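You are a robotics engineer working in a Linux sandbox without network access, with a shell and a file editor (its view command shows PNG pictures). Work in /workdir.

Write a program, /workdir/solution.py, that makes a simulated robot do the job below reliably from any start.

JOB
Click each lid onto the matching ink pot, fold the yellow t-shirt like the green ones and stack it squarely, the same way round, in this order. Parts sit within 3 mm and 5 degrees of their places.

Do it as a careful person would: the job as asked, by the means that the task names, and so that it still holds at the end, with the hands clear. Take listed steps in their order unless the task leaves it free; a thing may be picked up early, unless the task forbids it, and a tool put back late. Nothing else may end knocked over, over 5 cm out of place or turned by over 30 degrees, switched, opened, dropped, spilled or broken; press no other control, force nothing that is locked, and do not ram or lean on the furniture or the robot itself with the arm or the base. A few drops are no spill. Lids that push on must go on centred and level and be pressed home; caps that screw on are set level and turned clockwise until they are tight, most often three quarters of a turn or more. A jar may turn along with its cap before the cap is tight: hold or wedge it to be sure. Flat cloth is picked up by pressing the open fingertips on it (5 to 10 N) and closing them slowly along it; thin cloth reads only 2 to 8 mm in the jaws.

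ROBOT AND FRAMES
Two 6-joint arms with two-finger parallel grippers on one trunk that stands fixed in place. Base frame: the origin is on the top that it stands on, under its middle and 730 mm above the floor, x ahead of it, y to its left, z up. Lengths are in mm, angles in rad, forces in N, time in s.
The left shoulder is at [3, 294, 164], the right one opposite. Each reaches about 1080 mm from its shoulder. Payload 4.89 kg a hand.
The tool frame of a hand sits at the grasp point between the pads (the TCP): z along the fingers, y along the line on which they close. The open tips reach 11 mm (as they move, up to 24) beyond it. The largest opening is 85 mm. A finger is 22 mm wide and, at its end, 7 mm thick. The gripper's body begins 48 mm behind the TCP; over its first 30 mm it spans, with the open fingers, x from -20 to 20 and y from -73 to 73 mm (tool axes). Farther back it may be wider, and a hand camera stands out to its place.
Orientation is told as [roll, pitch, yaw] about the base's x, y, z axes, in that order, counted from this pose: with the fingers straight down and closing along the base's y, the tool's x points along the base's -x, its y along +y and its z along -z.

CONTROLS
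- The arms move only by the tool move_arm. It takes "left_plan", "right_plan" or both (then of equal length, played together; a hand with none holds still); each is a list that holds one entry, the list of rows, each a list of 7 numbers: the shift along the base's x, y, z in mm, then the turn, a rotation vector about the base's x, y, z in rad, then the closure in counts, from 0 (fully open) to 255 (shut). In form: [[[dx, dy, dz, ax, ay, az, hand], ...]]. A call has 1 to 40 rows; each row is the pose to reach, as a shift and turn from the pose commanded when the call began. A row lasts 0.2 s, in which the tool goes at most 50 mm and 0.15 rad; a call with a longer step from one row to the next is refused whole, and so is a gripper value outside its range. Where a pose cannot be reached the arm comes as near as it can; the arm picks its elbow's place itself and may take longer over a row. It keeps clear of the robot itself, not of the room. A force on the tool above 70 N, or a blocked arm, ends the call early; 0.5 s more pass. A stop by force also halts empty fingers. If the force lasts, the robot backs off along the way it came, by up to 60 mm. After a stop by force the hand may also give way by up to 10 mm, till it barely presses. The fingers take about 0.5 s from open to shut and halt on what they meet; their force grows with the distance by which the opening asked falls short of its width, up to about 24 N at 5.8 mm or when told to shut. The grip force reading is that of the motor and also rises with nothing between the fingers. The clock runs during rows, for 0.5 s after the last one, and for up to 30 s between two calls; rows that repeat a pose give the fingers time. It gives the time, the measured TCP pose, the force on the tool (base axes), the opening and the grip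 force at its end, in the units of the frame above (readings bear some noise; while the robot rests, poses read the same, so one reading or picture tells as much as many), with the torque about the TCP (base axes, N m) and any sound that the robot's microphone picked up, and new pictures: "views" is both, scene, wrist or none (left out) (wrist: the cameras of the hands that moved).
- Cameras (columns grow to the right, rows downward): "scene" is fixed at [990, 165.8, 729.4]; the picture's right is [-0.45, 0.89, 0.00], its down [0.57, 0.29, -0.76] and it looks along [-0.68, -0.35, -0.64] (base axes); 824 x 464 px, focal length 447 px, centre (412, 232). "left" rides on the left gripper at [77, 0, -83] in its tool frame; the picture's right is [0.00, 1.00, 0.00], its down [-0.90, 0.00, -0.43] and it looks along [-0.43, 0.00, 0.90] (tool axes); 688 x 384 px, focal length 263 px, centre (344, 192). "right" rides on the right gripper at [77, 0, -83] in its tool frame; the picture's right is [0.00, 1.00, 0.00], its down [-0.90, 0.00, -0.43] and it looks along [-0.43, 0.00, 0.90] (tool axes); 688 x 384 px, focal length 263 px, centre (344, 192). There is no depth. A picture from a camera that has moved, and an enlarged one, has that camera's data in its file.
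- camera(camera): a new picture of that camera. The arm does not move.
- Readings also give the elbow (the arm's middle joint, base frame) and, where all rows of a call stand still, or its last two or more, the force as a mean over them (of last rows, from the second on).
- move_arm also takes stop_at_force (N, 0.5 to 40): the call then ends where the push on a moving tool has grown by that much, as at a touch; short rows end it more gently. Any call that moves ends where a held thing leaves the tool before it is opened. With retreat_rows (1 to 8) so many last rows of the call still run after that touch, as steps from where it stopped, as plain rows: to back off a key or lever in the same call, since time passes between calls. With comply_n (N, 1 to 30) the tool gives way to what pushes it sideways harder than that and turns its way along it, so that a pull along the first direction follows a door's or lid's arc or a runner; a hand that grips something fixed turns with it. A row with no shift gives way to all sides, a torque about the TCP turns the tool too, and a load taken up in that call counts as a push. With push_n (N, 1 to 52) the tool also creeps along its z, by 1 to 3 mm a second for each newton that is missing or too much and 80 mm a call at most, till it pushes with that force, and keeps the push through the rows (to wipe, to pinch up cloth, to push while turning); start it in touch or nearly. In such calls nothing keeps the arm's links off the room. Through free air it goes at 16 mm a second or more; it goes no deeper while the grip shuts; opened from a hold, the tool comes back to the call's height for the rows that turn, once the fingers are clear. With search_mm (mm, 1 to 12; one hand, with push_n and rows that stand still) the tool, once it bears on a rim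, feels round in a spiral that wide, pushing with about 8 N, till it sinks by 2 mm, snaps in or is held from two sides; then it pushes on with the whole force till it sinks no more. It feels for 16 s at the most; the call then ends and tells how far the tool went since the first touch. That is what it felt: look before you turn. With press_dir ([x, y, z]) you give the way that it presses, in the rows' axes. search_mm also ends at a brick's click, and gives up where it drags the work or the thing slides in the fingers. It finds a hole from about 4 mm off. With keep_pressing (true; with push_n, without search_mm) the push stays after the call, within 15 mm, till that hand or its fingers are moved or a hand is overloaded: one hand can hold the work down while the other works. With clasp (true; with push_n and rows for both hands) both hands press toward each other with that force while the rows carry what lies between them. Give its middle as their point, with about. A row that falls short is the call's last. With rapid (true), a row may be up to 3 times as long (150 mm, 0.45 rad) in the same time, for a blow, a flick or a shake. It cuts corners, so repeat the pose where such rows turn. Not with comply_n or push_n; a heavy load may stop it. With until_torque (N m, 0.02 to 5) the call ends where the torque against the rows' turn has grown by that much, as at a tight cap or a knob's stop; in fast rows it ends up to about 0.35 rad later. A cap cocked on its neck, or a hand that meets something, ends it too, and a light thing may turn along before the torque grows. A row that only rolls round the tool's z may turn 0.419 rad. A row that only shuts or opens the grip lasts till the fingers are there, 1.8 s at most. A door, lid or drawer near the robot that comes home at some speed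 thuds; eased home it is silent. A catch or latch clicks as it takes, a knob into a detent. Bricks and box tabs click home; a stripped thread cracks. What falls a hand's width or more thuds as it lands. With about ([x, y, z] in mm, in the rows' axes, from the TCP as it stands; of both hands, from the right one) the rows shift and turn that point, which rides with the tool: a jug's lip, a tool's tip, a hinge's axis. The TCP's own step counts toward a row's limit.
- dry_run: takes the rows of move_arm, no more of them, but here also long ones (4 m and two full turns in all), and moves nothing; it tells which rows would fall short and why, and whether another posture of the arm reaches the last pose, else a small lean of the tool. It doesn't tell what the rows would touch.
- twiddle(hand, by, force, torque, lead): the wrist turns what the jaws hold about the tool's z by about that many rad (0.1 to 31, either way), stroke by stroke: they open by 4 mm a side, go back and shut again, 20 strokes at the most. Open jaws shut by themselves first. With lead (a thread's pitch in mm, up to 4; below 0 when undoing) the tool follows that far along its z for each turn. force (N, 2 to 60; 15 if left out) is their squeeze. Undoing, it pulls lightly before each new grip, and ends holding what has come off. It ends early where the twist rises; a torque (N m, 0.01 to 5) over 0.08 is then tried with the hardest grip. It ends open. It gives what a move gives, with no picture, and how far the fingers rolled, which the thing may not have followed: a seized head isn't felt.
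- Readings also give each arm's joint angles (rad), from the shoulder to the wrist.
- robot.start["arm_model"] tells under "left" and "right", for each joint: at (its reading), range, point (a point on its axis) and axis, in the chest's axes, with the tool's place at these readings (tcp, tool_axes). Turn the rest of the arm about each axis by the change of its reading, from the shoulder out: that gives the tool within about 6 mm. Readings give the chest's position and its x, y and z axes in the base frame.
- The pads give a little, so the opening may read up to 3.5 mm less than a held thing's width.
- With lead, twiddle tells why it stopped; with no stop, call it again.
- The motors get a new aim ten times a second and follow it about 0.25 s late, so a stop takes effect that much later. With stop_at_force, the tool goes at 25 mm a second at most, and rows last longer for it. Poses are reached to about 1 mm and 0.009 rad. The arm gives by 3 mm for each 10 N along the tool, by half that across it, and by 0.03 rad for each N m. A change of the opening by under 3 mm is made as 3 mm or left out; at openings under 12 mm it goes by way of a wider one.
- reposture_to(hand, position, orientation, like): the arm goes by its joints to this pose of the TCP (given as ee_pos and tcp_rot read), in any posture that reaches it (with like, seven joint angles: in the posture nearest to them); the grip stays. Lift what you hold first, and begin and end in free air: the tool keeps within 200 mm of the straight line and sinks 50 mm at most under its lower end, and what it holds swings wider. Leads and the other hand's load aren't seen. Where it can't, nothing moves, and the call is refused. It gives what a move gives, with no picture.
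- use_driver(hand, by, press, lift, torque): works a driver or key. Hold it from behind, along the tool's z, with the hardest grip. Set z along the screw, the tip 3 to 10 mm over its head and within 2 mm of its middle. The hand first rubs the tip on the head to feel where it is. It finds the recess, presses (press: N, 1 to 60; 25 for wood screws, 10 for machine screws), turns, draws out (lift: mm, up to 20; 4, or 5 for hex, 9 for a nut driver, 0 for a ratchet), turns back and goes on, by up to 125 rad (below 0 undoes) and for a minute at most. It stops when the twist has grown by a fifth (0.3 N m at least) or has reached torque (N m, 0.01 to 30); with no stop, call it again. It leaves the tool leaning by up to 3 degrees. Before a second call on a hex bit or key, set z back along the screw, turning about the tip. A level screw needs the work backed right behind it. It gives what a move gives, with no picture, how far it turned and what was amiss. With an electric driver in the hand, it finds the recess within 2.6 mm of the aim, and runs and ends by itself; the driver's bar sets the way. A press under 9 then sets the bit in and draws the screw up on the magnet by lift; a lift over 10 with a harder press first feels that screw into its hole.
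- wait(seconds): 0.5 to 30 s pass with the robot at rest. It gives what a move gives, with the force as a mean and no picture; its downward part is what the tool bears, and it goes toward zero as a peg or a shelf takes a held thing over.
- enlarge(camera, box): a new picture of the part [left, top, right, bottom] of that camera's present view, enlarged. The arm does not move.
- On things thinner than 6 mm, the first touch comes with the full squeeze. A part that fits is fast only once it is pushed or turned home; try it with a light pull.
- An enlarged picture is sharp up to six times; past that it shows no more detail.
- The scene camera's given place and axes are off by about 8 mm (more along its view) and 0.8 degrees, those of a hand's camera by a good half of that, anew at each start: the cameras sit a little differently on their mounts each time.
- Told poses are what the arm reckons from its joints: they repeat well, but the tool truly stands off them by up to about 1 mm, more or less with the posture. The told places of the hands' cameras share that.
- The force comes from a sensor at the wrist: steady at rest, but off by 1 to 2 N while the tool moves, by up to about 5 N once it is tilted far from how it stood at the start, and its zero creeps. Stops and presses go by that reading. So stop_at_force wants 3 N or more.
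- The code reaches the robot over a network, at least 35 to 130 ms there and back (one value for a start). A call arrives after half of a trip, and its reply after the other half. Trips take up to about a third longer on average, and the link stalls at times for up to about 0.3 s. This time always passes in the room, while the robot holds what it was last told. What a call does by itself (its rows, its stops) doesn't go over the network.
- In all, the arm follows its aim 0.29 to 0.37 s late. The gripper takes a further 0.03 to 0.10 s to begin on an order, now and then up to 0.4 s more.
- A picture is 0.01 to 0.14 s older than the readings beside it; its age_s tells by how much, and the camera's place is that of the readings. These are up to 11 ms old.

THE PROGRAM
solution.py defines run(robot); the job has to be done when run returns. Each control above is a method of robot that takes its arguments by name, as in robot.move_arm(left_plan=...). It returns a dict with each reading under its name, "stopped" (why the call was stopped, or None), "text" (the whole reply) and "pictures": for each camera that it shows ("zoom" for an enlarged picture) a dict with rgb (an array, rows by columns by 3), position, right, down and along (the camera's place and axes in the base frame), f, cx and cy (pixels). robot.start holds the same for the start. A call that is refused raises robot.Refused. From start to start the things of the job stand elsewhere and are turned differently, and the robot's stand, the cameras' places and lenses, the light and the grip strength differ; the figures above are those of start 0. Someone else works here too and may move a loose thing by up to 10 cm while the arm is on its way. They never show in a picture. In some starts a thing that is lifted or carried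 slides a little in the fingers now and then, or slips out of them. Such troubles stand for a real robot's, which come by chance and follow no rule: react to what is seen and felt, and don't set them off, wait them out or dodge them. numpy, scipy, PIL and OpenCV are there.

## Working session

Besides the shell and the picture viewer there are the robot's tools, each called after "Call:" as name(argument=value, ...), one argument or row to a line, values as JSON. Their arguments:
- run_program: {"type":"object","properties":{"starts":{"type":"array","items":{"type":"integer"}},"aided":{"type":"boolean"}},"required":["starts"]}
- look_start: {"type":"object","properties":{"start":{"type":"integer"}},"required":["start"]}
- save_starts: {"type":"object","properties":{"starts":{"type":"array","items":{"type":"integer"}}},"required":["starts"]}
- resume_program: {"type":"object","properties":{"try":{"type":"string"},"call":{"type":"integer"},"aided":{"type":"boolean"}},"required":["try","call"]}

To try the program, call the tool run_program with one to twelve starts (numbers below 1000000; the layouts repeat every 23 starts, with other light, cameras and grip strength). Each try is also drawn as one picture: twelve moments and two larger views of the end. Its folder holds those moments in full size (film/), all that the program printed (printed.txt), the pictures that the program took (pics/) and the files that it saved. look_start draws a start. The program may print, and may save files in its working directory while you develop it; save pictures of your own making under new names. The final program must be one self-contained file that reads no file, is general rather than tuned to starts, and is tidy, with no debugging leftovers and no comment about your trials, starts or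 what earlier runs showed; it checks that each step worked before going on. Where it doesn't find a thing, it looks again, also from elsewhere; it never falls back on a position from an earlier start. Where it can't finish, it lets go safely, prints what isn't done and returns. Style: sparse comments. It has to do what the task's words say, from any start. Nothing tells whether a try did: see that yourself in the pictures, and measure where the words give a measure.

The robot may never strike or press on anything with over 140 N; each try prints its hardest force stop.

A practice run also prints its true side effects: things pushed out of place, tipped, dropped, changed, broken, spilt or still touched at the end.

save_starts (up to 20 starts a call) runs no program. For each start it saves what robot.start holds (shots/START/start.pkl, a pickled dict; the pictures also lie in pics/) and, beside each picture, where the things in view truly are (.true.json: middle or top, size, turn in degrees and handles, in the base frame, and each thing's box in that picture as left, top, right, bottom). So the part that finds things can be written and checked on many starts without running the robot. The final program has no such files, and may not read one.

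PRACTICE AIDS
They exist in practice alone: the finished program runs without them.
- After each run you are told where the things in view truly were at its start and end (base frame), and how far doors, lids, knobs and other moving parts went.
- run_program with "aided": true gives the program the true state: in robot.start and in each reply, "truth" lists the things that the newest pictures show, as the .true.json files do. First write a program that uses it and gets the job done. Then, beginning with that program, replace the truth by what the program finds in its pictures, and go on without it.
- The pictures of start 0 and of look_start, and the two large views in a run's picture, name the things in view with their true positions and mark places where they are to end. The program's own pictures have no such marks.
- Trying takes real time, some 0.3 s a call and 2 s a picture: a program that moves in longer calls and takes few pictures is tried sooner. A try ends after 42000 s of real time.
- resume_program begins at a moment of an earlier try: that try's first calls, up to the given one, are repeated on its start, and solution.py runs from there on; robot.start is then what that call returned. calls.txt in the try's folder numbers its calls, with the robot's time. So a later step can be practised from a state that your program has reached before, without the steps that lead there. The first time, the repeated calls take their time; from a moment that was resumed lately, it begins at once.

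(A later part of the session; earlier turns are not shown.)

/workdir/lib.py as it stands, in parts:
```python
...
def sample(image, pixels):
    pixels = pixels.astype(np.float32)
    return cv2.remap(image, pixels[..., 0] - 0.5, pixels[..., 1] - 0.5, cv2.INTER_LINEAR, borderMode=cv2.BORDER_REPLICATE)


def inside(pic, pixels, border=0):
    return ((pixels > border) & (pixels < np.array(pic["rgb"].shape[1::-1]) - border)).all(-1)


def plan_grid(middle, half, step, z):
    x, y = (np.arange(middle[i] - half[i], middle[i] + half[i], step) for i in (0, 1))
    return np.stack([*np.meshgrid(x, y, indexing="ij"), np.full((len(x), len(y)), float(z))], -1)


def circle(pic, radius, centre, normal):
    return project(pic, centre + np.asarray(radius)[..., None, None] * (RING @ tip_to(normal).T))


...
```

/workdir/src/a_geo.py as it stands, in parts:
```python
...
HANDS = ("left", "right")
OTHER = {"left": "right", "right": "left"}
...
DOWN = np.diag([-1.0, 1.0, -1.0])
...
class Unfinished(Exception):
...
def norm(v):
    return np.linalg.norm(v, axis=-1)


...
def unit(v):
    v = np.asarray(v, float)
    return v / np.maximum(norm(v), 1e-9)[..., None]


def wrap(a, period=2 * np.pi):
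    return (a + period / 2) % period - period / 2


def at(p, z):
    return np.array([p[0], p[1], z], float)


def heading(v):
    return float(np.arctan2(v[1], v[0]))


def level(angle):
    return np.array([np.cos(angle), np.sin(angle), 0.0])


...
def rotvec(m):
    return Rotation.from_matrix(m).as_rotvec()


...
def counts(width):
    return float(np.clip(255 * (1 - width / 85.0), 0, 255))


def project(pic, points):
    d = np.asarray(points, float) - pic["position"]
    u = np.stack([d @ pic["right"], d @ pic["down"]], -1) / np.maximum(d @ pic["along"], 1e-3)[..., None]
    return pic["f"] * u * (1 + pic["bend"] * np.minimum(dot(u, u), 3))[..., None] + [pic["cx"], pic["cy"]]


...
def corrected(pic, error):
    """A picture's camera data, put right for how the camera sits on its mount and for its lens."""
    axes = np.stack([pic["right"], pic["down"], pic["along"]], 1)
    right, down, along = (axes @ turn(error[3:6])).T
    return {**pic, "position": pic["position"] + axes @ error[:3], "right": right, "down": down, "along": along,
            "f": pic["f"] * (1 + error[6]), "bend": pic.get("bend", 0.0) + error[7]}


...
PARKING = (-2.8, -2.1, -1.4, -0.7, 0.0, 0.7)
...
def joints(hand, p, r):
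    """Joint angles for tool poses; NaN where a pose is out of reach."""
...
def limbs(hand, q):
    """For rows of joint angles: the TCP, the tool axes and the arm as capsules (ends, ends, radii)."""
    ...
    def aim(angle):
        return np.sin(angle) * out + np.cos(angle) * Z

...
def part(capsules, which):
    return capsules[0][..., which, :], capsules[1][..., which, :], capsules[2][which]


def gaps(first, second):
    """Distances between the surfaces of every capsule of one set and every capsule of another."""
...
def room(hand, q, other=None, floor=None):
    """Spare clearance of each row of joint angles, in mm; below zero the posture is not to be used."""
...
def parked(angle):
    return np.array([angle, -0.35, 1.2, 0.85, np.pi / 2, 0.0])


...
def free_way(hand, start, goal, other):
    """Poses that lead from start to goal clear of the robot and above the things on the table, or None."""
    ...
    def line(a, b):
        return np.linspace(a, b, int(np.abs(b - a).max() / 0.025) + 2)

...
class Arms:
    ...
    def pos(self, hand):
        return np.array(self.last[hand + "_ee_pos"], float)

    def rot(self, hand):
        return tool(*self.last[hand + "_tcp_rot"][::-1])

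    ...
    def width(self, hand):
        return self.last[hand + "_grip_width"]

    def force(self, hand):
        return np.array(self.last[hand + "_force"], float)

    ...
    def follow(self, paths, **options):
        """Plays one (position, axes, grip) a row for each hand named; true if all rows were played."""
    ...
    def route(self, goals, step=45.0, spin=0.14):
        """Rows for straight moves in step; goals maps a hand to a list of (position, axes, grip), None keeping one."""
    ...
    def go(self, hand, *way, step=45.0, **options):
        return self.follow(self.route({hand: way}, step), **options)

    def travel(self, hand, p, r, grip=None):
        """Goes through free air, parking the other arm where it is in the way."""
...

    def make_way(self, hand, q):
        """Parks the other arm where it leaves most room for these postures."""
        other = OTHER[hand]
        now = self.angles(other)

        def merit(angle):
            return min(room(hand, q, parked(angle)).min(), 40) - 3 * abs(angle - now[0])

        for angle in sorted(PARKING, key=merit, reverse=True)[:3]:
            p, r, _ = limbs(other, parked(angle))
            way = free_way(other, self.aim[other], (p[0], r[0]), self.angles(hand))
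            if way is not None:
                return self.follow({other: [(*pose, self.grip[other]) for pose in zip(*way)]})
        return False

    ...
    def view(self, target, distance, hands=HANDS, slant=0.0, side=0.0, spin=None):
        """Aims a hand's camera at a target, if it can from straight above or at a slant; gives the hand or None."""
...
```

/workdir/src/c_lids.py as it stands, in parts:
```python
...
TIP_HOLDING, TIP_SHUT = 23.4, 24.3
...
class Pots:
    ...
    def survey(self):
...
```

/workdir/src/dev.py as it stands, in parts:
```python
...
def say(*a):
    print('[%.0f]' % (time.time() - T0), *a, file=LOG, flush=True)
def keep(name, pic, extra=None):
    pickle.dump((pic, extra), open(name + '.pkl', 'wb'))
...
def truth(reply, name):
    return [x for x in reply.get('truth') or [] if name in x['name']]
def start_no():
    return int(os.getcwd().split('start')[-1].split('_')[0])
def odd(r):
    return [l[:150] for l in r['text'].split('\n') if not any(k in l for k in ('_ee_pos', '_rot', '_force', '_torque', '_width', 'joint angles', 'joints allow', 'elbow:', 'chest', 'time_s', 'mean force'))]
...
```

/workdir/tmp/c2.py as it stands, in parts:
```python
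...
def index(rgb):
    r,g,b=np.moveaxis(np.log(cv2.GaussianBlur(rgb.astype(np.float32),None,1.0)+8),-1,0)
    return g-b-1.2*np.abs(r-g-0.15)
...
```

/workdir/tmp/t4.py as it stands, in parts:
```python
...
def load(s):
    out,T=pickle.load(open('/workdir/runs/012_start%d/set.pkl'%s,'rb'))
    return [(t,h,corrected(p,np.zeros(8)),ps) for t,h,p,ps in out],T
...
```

View /workdir/tmp/a.png

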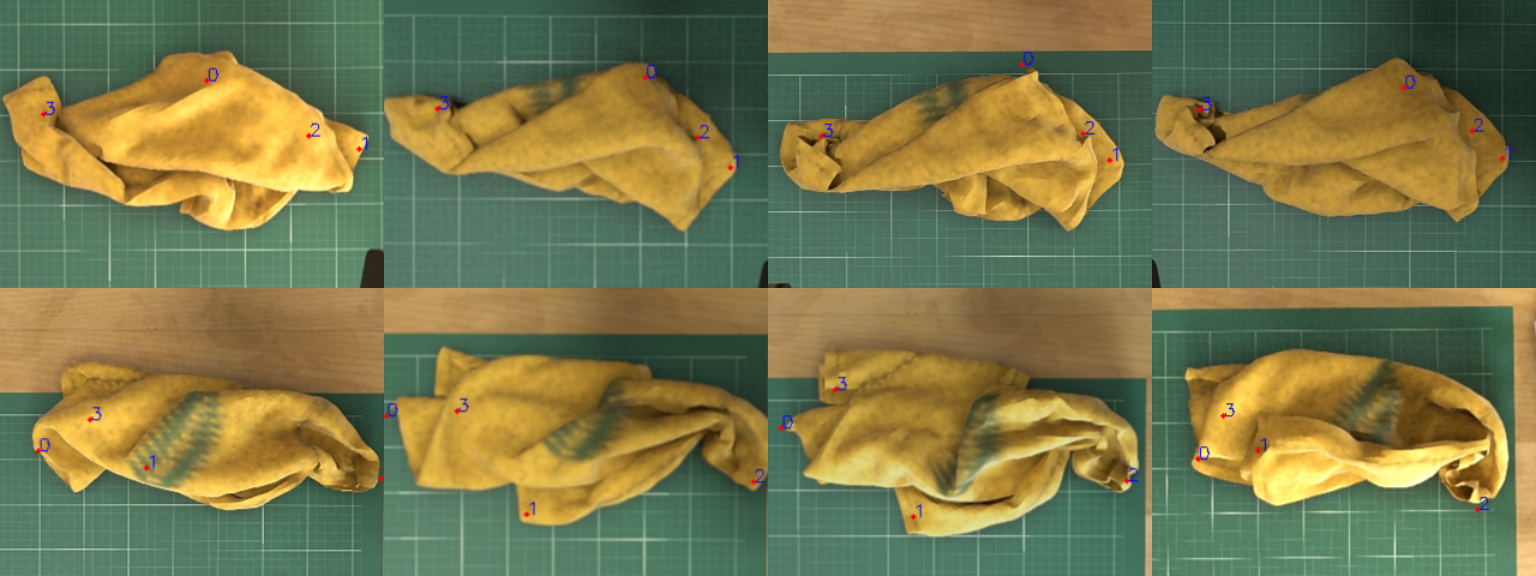

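```bash
cd /workdir; cat > src/d_see.py <<'E'


# ---------------------------------------------------------------- seeing cloth

CELL = 2.0


class Patch:
    """A region of the table, as a mask over a level grid."""

    def __init__(self, mask, grid, rgb=None):
        self.mask, self.grid, self.rgb = mask, grid, rgb
        self.points = grid[mask]
        self.area = len(self.points) * CELL ** 2
        self.middle = self.points.mean(0)
        cells = max(cv2.findContours(mask.astype(np.uint8), cv2.RETR_EXTERNAL, cv2.CHAIN_APPROX_NONE)[0], key=len)[:, 0]
        self.outline = grid[cells[:, 1], cells[:, 0]]
        self.depths = CELL * (ndimage.distance_transform_edt(mask) - ndimage.distance_transform_edt(~mask))

    def read(self, image, points):
        cells = np.moveaxis((np.asarray(points)[..., :2] - self.grid[0, 0, :2]) / CELL, -1, 0)
        return ndimage.map_coordinates(image, cells.reshape(2, -1), order=1, mode="nearest").reshape(cells.shape[1:])

    def depth(self, points):
        """How far points lie inside the outline."""
        return self.read(self.depths, points)

    def tips(self, radius=36.0):
        """The corners and lobes of the outline, as (tip, outward direction, how far it stands out)."""
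        near = norm(self.outline[:, None] - self.points[None, ::3]) < radius
        inward = (near @ self.points[::3]) / near.sum(1)[:, None] - self.outline
        sharp = ndimage.gaussian_filter1d(0.5 - near.sum(1) * 3 * CELL ** 2 / (np.pi * radius ** 2), 2, mode="wrap")
        peaks = np.flatnonzero((sharp == ndimage.maximum_filter1d(sharp, 25, mode="wrap")) & (sharp > 0.09))
        return [(self.outline[k], -unit(inward[k]), sharp[k]) for k in peaks]


def blob(mask, seed, size=3):
    """The part of a mask that hangs together with a cell, without threads and holes."""
    labels = ndimage.label(cv2.morphologyEx(mask.astype(np.uint8), cv2.MORPH_OPEN, np.ones((size, size))))[0]
    return ndimage.binary_fill_holes((labels == labels[seed]) & (labels > 0))


def from_above(pic, middle, half, z):
    """A picture laid on a level grid: the grid, its colours, their logarithms, and where it is seen."""
    grid = plan_grid(middle, (half, half), CELL, z)
    pixels = project(pic, grid)
    rgb = sample(pic["rgb"], pixels)
    logs = np.moveaxis(np.log(cv2.GaussianBlur(rgb.astype(np.float32), None, 0.7) + 8), -1, 0)
    return grid, rgb, logs, inside(pic, pixels, 1)


def find_shirt(pic, middle, half=480, z=5.0):
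    """The yellow shirt in a picture, or None."""
    grid, rgb, (r, g, b), seen = from_above(pic, middle, half, z)
    yellow = (g - b - 1.2 * np.abs(r - g - 0.15)) * seen
    broad = cv2.GaussianBlur(np.clip(yellow, 0.25, 1), None, 9)
    seed = np.unravel_index(broad.argmax(), broad.shape)
    if broad[seed] < 0.5:
        return None
    mask = yellow > 0.66 * np.median(yellow[broad > 0.85 * broad[seed]])
    mask = blob(cv2.morphologyEx(mask.astype(np.uint8), cv2.MORPH_CLOSE, np.ones((3, 3))), seed)
    return Patch(mask, grid, rgb) if mask.sum() * CELL ** 2 > 12000 else None
E
cat src/a_geo.py src/b_ink.py src/d_see.py > lib.py; cd tmp; cat > c4.py <<'E'
from c1 import *
import time
def loadpk(f):
    pic,T=pickle.load(open(f,'rb'))
    pic=corrected({a:(np.array(b) if isinstance(b,list) else b) for a,b in pic.items()},np.zeros(8))
    return pic,([x for x in (T if isinstance(T,list) else [T]) if x and 'yellow' in x['name']] or [None])[0]
def draw(P,half=170,k=2,marks=(),centre=None):
    im=np.ascontiguousarray(P.rgb[...,::-1]); im=cv2.resize(im,None,fx=k,fy=k,interpolation=cv2.INTER_CUBIC)
    px=lambda p: tuple((((np.array(p)[:2]-P.grid[0,0,:2])/CELL+.5)*k)[::-1].astype(int).tolist())
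    for p in P.outline[::3]: cv2.circle(im,px(p),0,(255,255,255),-1)
    for p,d,s in P.tips(): cv2.line(im,px(p),px(p+d*s*100),(0,0,255),1)
    for p in marks: cv2.circle(im,px(p),2,(255,0,0),-1)
    n=int(2*half/CELL*k)
    return cv2.getRectSubPix(im,(n,n),tuple(map(float,px(P.middle if centre is None else centre))))[::-1,::-1].copy()
if __name__=='__main__':
    ims=[]
    for s in (1,2,4,12,8,13,17,19):
        pic,t=loadpk('/workdir/runs/008_start%d/v0.pkl'%s); t0=time.time()
        P=find_shirt(pic,t['centre']); ims.append(draw(P,marks=t['own_corners']))
        print(s,P.area,P.middle-t['centre'],[round(x[2],2) for x in P.tips()],round(time.time()-t0,2))
    cv2.imwrite('a.png',np.vstack([np.hstack(ims[:4]),np.hstack(ims[4:])]))
E
python c4.py
```

```text
1 27616.0 [ -6.09  -0.57 -28.  ] [np.float64(0.23), np.float64(0.16), np.float64(0.1), np.float64(0.14)] 0.14
2 28568.0 [ -7.12  -2.7  -28.  ] [np.float64(0.16), np.float64(0.1), np.float64(0.16), np.float64(0.23)] 0.09
4 28388.0 [  2.81   6.33 -28.  ] [np.float64(0.16), np.float64(0.1), np.float64(0.16), np.float64(0.23)] 0.09
12 28244.0 [ -5.58  -0.19 -28.  ] [np.float64(0.16), np.float64(0.09), np.float64(0.15), np.float64(0.23)] 0.09
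8 26996.0 [  0.86  -4.31 -28.  ] [np.float64(0.16), np.float64(0.16), np.float64(0.24)] 0.08
13 28588.0 [ -6.33   1.88 -28.  ] [np.float64(0.16), np.float64(0.11), np.float64(0.15), np.float64(0.23)] 0.09
17 26148.0 [ -1.47   2.49 -28.  ] [np.float64(0.12), np.float64(0.2), np.float64(0.1), np.float64(0.15), np.float64(0.22)] 0.09
19 28228.0 [ -6.6   -2.23 -28.  ] [np.float64(0.16), np.float64(0.09), np.float64(0.15), np.float64(0.22)] 0.08
```

View /workdir/tmp/a.png

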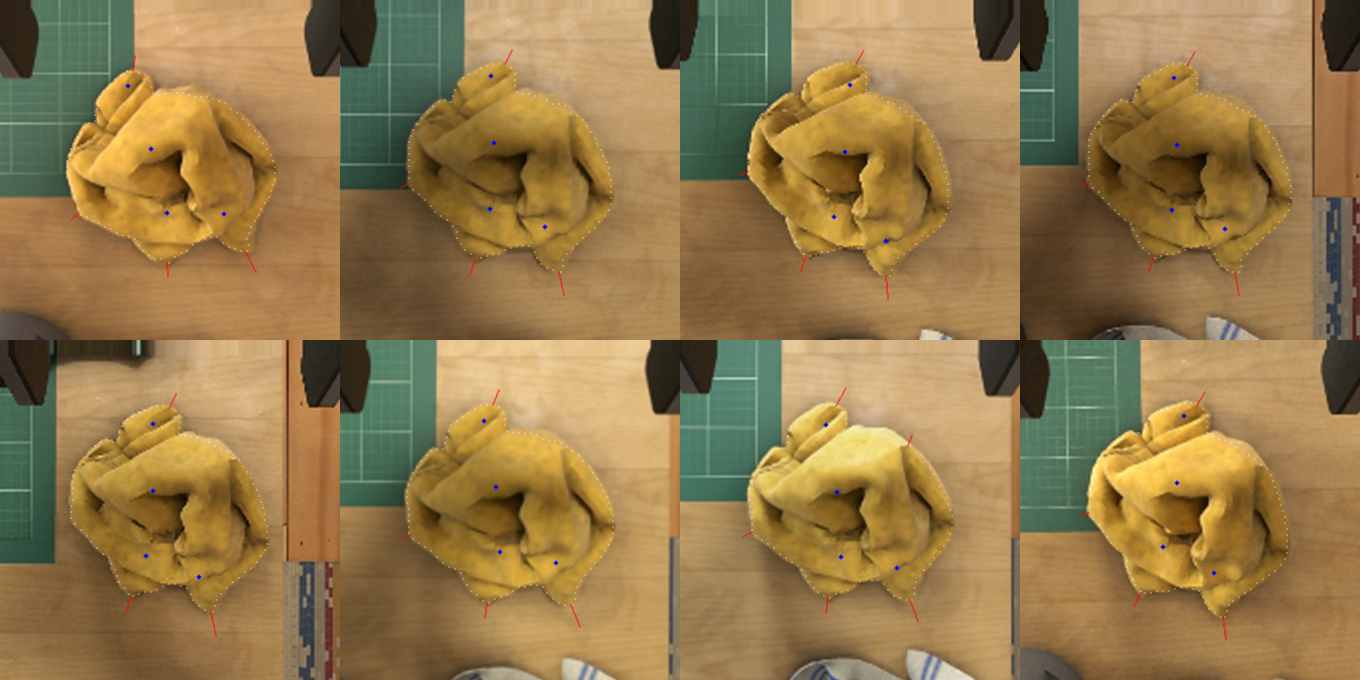

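```bash
cd /workdir; cat > src/e_hands.py <<'E'


# ---------------------------------------------------------------- handling cloth
# A stop on a hand's way is (x, y, z, facing, tilt): where the fingertips are, the direction along which they close,
# and how far the fingers point back against that direction. A style is (flip, pitch at the pinch, pitch afterwards).

STYLES = np.array([(flip, a, b) for flip in (0, 1) for a in (0, -0.3, 0.3, -0.6, 0.6, -0.85, 0.85)
                   for b in (0, -0.3, 0.3, -0.6, 0.6, -0.85, 0.85) if abs(a - b) < 0.7])


def stop(point, z, facing, tilt=0.0):
    return np.array([point[0], point[1], z, facing, tilt], float)


def cloth_poses(stops, flip, pitch):
    """Tool poses for stops; a pitch above zero points the fingers to the right of the facing."""
    stops = np.asarray(stops, float)
    facing, tilt, pitch, flip = np.broadcast_arrays(stops[..., 3], stops[..., 4], pitch, flip)
    euler = np.stack([-pitch, -tilt, facing - np.pi / 2], -1).reshape(-1, 3)
    r = Rotation.from_euler("yxz", euler).as_matrix().reshape(facing.shape + (3, 3)) @ DOWN
    corner = np.clip(pitch / 0.3, -1, 1)[..., None] * 6 * r[..., 0]
    p = stops[..., :3] - TIP_SHUT * r[..., 2] - corner + 5 * np.abs(np.sin(pitch))[..., None] * Z
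    return p, r * np.where(flip[..., None, None] > 0, [-1.0, -1.0, 1.0], 1.0)


def style_costs(hand, stops, inward):
    """For each style, the joint angles along a way that begins with a pinch, and what it costs."""
    stops = np.vstack([stops[0] + [0, 0, 70, 0, 0], stops, stops[-1] + [0, 0, 60, 0, 0]])
    steps = np.arange(0, len(stops) - 0.9, 0.5)
    dense = np.stack([np.interp(steps, np.arange(len(stops)), column) for column in stops.T], 1)
    pitch = STYLES[:, 1:2] + (STYLES[:, 2:] - STYLES[:, 1:2]) * np.clip(steps - 1, 0, 1)
    q = joints(hand, *cloth_poses(dense, STYLES[:, :1], pitch))
    cost = np.full(len(STYLES), np.inf)
    fit = np.nan_to_num(np.abs(np.diff(q, axis=1)).max((1, 2)), nan=9) < 2.2
    if fit.any():
        spare = room(hand, q[fit].reshape(-1, 6)).reshape(fit.sum(), -1).min(1)
        cost[fit] = np.where(spare > -4, (np.maximum(20 - spare, 0) / 12) ** 2, np.inf)
    return q, cost + 4 * STYLES[:, 1] ** 2 + 2 * (STYLES[:, 2] - inward) ** 2


class Pinch:
    """One or both hands on the cloth, from the choice of their postures to letting go."""

    def __init__(self, arms, ways, inward=0.0):
        self.arms, self.ways, self.hands = arms, {h: np.array(way) for h, way in ways.items()}, list(ways)
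        self.cost, self.style, self.parking, self.now = np.inf, {}, None, {}
        found = {}
        for hand, way in self.ways.items():
            toward = self.ways.get(OTHER[hand], way)[-1, :2] - way[-1, :2]
            q, cost = style_costs(hand, way, inward * np.sign(toward @ level(way[-1, 3] - np.pi / 2)[:2]))
            for angles in (angles for which, angles in arms.refused if which == hand):
                cost = cost + 5 * np.exp(-(np.nan_to_num(norm(q - angles), nan=9).min(1) / 0.25) ** 2)
            cost = cost + 0.05 * np.nan_to_num(np.abs(q[:, 0] - arms.angles(hand)).sum(1))
            found[hand] = [(cost[k], k, q[k]) for k in np.argsort(cost)[:14] if np.isfinite(cost[k])]
        hand, other = self.hands[0], OTHER[self.hands[0]]
        partners = found.get(other, [(0, None, arms.angles(other))] + [(0.4, a, parked(a)) for a in PARKING])
        pairs = sorted(((a[0] + b[0], a, b) for a in found[hand] for b in partners), key=lambda pair: pair[0])
        for cost, (_, k, q), (_, j, beside) in pairs:
            if cost >= self.cost:
                break
            spare = gaps(part(limbs(hand, q)[2], slice(1, None)), limbs(other, beside)[2]).min() - 24
            cost += (max(20 - spare, 0) / 12) ** 2
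            if spare > -4 and cost < self.cost:
                self.cost, self.style = cost, {hand: STYLES[k]}
                if other in ways:
                    self.style[other] = STYLES[j]
                else:
                    self.parking = j

    def pose(self, hand, point, first=False):
        flip, pitch, later = self.style[hand]
        return cloth_poses(point, flip, pitch if first else later)

    def take(self, opening=40.0, push=7.0, depth=8.0):
        """Presses the open fingertips on the cloth and shuts them along it; true if every hand holds some."""
        arms = self.arms
        poses = {h: self.pose(h, self.ways[h][0], True) for h in self.hands}
        above = {h: (p + 75 * Z, r, counts(opening)) for h, (p, r) in poses.items()}
        if self.parking is not None:
            spot, axes, _ = limbs(OTHER[self.hands[0]], parked(self.parking))
            above[OTHER[self.hands[0]]] = (spot[0], axes[0], None)
        if not arms.travel_both(above):
            return False
        low = {h: depth + (opening / 2 + 7) * abs(np.sin(self.ways[h][0, 4])) for h in self.hands}
        arms.follow(arms.route({h: [(p + (low[h] + 20) * Z, r), (p + low[h] * Z, r)] for h, (p, r) in poses.items()}, 30))
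        if not arms.short:
            grips = np.r_[[counts(opening)] * 3, np.linspace(counts(opening), 255, 5)[1:]]
            arms.follow({h: [(*arms.aim[h], g) for g in grips] for h in self.hands}, push_n=push, press_dir=[0.0, 0.0, -1.0])
        self.now = {h: self.ways[h][0] for h in self.hands}
        say('pinch', {h: (self.style[h], arms.pos(h), arms.width(h)) for h in self.hands}, odd(arms.last))  # dev
        return self.holding()

    def holding(self):
        return all(1.0 < self.arms.width(h) < 25 and self.arms.grip[h] > 250 for h in self.hands)

    def move(self, ways, step=40.0, **options):
        done = self.arms.follow(self.arms.route({h: [self.pose(h, s) for s in way] for h, way in ways.items()}, step), **options)
        self.now = {h: np.array(way[-1]) for h, way in ways.items()}
        say('move', done, {h: (self.arms.pos(h), self.arms.width(h), self.arms.force(h)) for h in self.hands}, odd(self.arms.last))  # dev
        return done and self.holding()

    def tips(self, hand):
        return self.arms.pos(hand) + TIP_SHUT * self.arms.rot(hand)[:, 2]

    def release(self, opening=26.0, back=45.0):
        arms, ways = self.arms, {}
        for hand in self.hands:
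            p, r = arms.aim[hand]
            p = p + max(0.0, 2 + (opening / 2 + 7) * abs(r[2, 1]) + 11 * abs(r[2, 0]) - (p + TIP_SHUT * r[:, 2])[2]) * Z
            ways[hand] = [(p, r, counts(opening)), (p, r), (p - back * r[:, 2], r), (p - back * r[:, 2] + 45 * Z, r)]
        arms.follow(arms.route(ways, 30))
E
python - <<'E'
s=open('/workdir/src/a_geo.py').read()
a=s.index('    def make_way')
s=s[:a]+'''    def travel_both(self, goals):
        """Brings the hands to their (position, axes, grip), at once where their ways stay apart."""
        if len(goals) == 2:
            ways = {h: free_way(h, self.aim[h], goal[:2], None) for h, goal in goals.items()}
            if all(way is not None for way in ways.values()):
                n = max(len(way[0]) for way in ways.values())
                q = {h: joints(h, *way)[np.minimum(np.arange(n), len(way[0]) - 1)] for h, way in ways.items()}
                apart = gaps(limbs("left", q["left"])[2], limbs("right", q["right"])[2]).min((1, 2))
                if apart.min() > min(60, apart[0] - 5, apart[-1] - 5) and self.follow(
                        {h: [(*pose, self.grip[h] if goals[h][2] is None else goals[h][2]) for pose in zip(*way)]
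                         for h, way in ways.items()}):
                    return True
        order = sorted(goals, key=lambda h: -room(h, joints(h, *goals[h][:2]), self.angles(OTHER[h]))[0])
        for hand in order * 2:
            if norm(self.aim[hand][0] - goals[hand][0]) > 3 or norm(rotvec(self.aim[hand][1] @ goals[hand][1].T)) > 0.03 or goals[hand][2] not in (None, self.grip[hand]):
                if not self.travel(hand, *goals[hand]):
                    return False
        return True

'''+s[a:]
open('/workdir/src/a_geo.py','w').write(s)
E
cat >> src/dev.py <<'E'
def snap2(name, pic):
    cv2.imwrite(name + '.png', pic['rgb'][..., ::-1])
def ytruth(A, tag=''):
    r = A.robot.camera(camera='scene')
    snap2('s_' + tag, r['pictures']['scene'])
    t = truth(r, 'yellow')
    if t:
        t = t[0]
        say('truth', tag, 't=%.0f' % r['time_s'], {k: v for k, v in t.items() if k in ('own_corners', 'lies_open', 'neck', 'top_z', 'size', 'yaw')})
        return t
def look(A, tag, spot, distance=560, hands=HANDS, z=5.0):
    hand = A.view(at(spot, 0), distance, hands)
    r = A.robot.camera(camera=hand)
    pic = corrected(r['pictures'][hand], A.mount[hand])
    t = truth(r, 'yellow')
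    keep('v_' + tag, pic, t)
    say('look', tag, hand, 't=%.0f' % r['time_s'], t and {k: v for k, v in t[0].items() if k not in ('box', 'name', 'corners')})
    return find_shirt(pic, spot, z=z), t and t[0]
E
cat > src/x1.py <<'E'
def spread(A, tips, middle, way, hang, span, inset=16, tag='', tilt=0.5, opening=40):
    line = unit(tips['left'][0] - tips['right'][0])
    facing = heading(line) - np.pi / 2
    across = level(way + np.pi / 2)
    if across @ line < 0: across = -across
    f2 = facing + wrap(heading(across) - np.pi / 2 - facing)
    sg = np.sign(level(f2) @ level(way))
    d = level(way); middle = at(middle, 0)
    def pair(c, z, half, tl=0.0):
        return {h: stop(c + s * half * across, z, f2, sg * tl) for h, s in (('left', 1), ('right', -1))}
    def ways(*ps): return {h: [p[h] for p in ps] for h in HANDS}
    first = {h: stop(p - inset * o, 0, facing) for h, (p, o, _) in tips.items()}
    gap = norm(first['left'][:2] - first['right'][:2]) / 2
    start, end = middle - d * hang / 2, middle + d * hang / 2
    up = {h: first[h] + [0, 0, 180, 0, 0] for h in HANDS}
    half0 = min(gap, span / 2 - 45)
    P = Pinch(A, ways(first, up, pair(middle, hang + 70, half0), pair(start - 20 * d, hang + 30, span / 2), pair(end, 14, span / 2, tilt)), 0.3)
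    say('cost', P.cost)
    if not P.take(opening):
        P.release(); return False
    P.move(ways(up, pair(middle, hang + 70, half0)))
    P.move(ways(pair(middle, hang + 70, span / 2 + 40)), step=5, stop_at_force=3.5)
    half = norm(P.tips('left') - P.tips('right')) / 2 - 2
    say('span', 2 * half)
    ytruth(A, tag)
    P.move(ways(pair(start - 40 * d, hang + 45, half), pair(start - 20 * d, hang + 20, half), pair(end, 14, half, tilt)))
    P.release()
    return True

def run(robot):
    A = Arms(robot); s = start_no()
    Pots(A).survey()
    t = ytruth(A, 'start')
    S, t = look(A, '0', t['centre'], 520, ('right',), 12)
    tips = S.tips()
    a, b = max(((a, b) for a in tips for b in tips), key=lambda ab: norm(ab[0][0] - ab[1][0]) + 200 * (ab[0][2] + ab[1][2]) + 1e-3 * ab[0][0][0])
    M = np.array([500, -250, 0.0])
    if s in (12, 17): a, b = b, a
    goal = b[0] + 340 * unit(at(M - b[0], 0) + [-80, 100, 0])
    f = heading(a[1]) + np.pi / 2
    f2 = f + wrap(heading(goal - b[0]) - heading(a[1]))
    p = a[0] - 20 * a[1]
    way = [stop(p, 0, f), stop(p + 20 * a[1], 60, f), stop((p + goal) / 2, 100, (f + f2) / 2), stop(goal, 15, f2)]
    P = Pinch(A, {'right': way}); say('cost', P.cost)
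    P.take(50); P.move({'right': way[1:]}); P.release(40)
    S, t = look(A, '1', (goal + b[0]) / 2, 520, ('right',), 10)
    tips = S.tips()
    a = max(tips, key=lambda x: 200 * x[2] - norm(x[0] - goal)); b = max(tips, key=lambda x: 200 * x[2] - norm(x[0] - b[0]))
    spread(A, {'left': a, 'right': b}, M, 0.0 if s in (2, 12) else np.pi, 340, 440, 20, 'cuffs', opening=46)
    S, t = look(A, '2', M)
    tips = S.tips(); oc = np.array(t['own_corners'])
    hem = sorted([min(tips, key=lambda x: norm(x[0] - c)) for c in oc[:2]], key=lambda x: -x[0][1])
    spread(A, dict(zip(HANDS, hem)), M + [20, 0, 0], np.pi if s in (2, 12) else 0.0, 410, 310, 20, 'hem')
    S, t = look(A, '3', M)
E
cat src/a_geo.py src/b_ink.py src/c_lids.py src/d_see.py src/e_hands.py src/dev.py src/x1.py > solution.py
cat src/a_geo.py src/b_ink.py src/c_lids.py src/d_see.py src/e_hands.py > lib.py; echo "def say(*a): print(*a)" >> lib.py
python - <<'E'
import sys; sys.path.insert(0,'/workdir')
from lib import *
np.set_printoptions(precision=2,suppress=True)
for fl in (0,1):
  for pitch,tilt in ((0,0),(0.5,0),(0,0.5)):
    p,r=cloth_poses(stop([400,0],0,0.0,tilt),fl,pitch); print(fl,pitch,tilt,p,'y',r[:,1],'z',r[:,2],'low',min((p+r@[x,0,24.3] for x in (-11,11)),key=lambda v:v[2]))
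E
```

```text
0 0 0 [400.    0.   24.3] y [1. 0. 0.] z [ 0.  0. -1.] low [400. -11.   0.]
0 0.5 0 [400.     6.38  26.6 ] y [1. 0. 0.] z [ 0.   -0.48 -0.88] low [400.     4.39   0.  ]
0 0 0.5 [411.65   0.    21.33] y [ 0.88  0.   -0.48] z [-0.48 -0.   -0.88] low [400. -11.   0.]
1 0 0 [400.    0.   24.3] y [-1. -0. -0.] z [ 0.  0. -1.] low [400.  11.   0.]
1 0.5 0 [400.     6.38  26.6 ] y [-1. -0. -0.] z [ 0.   -0.48 -0.88] low [400.     4.39   0.  ]
1 0 0.5 [411.65   0.    21.33] y [-0.88 -0.    0.48] z [-0.48 -0.   -0.88] low [400.  11.   0.]
```

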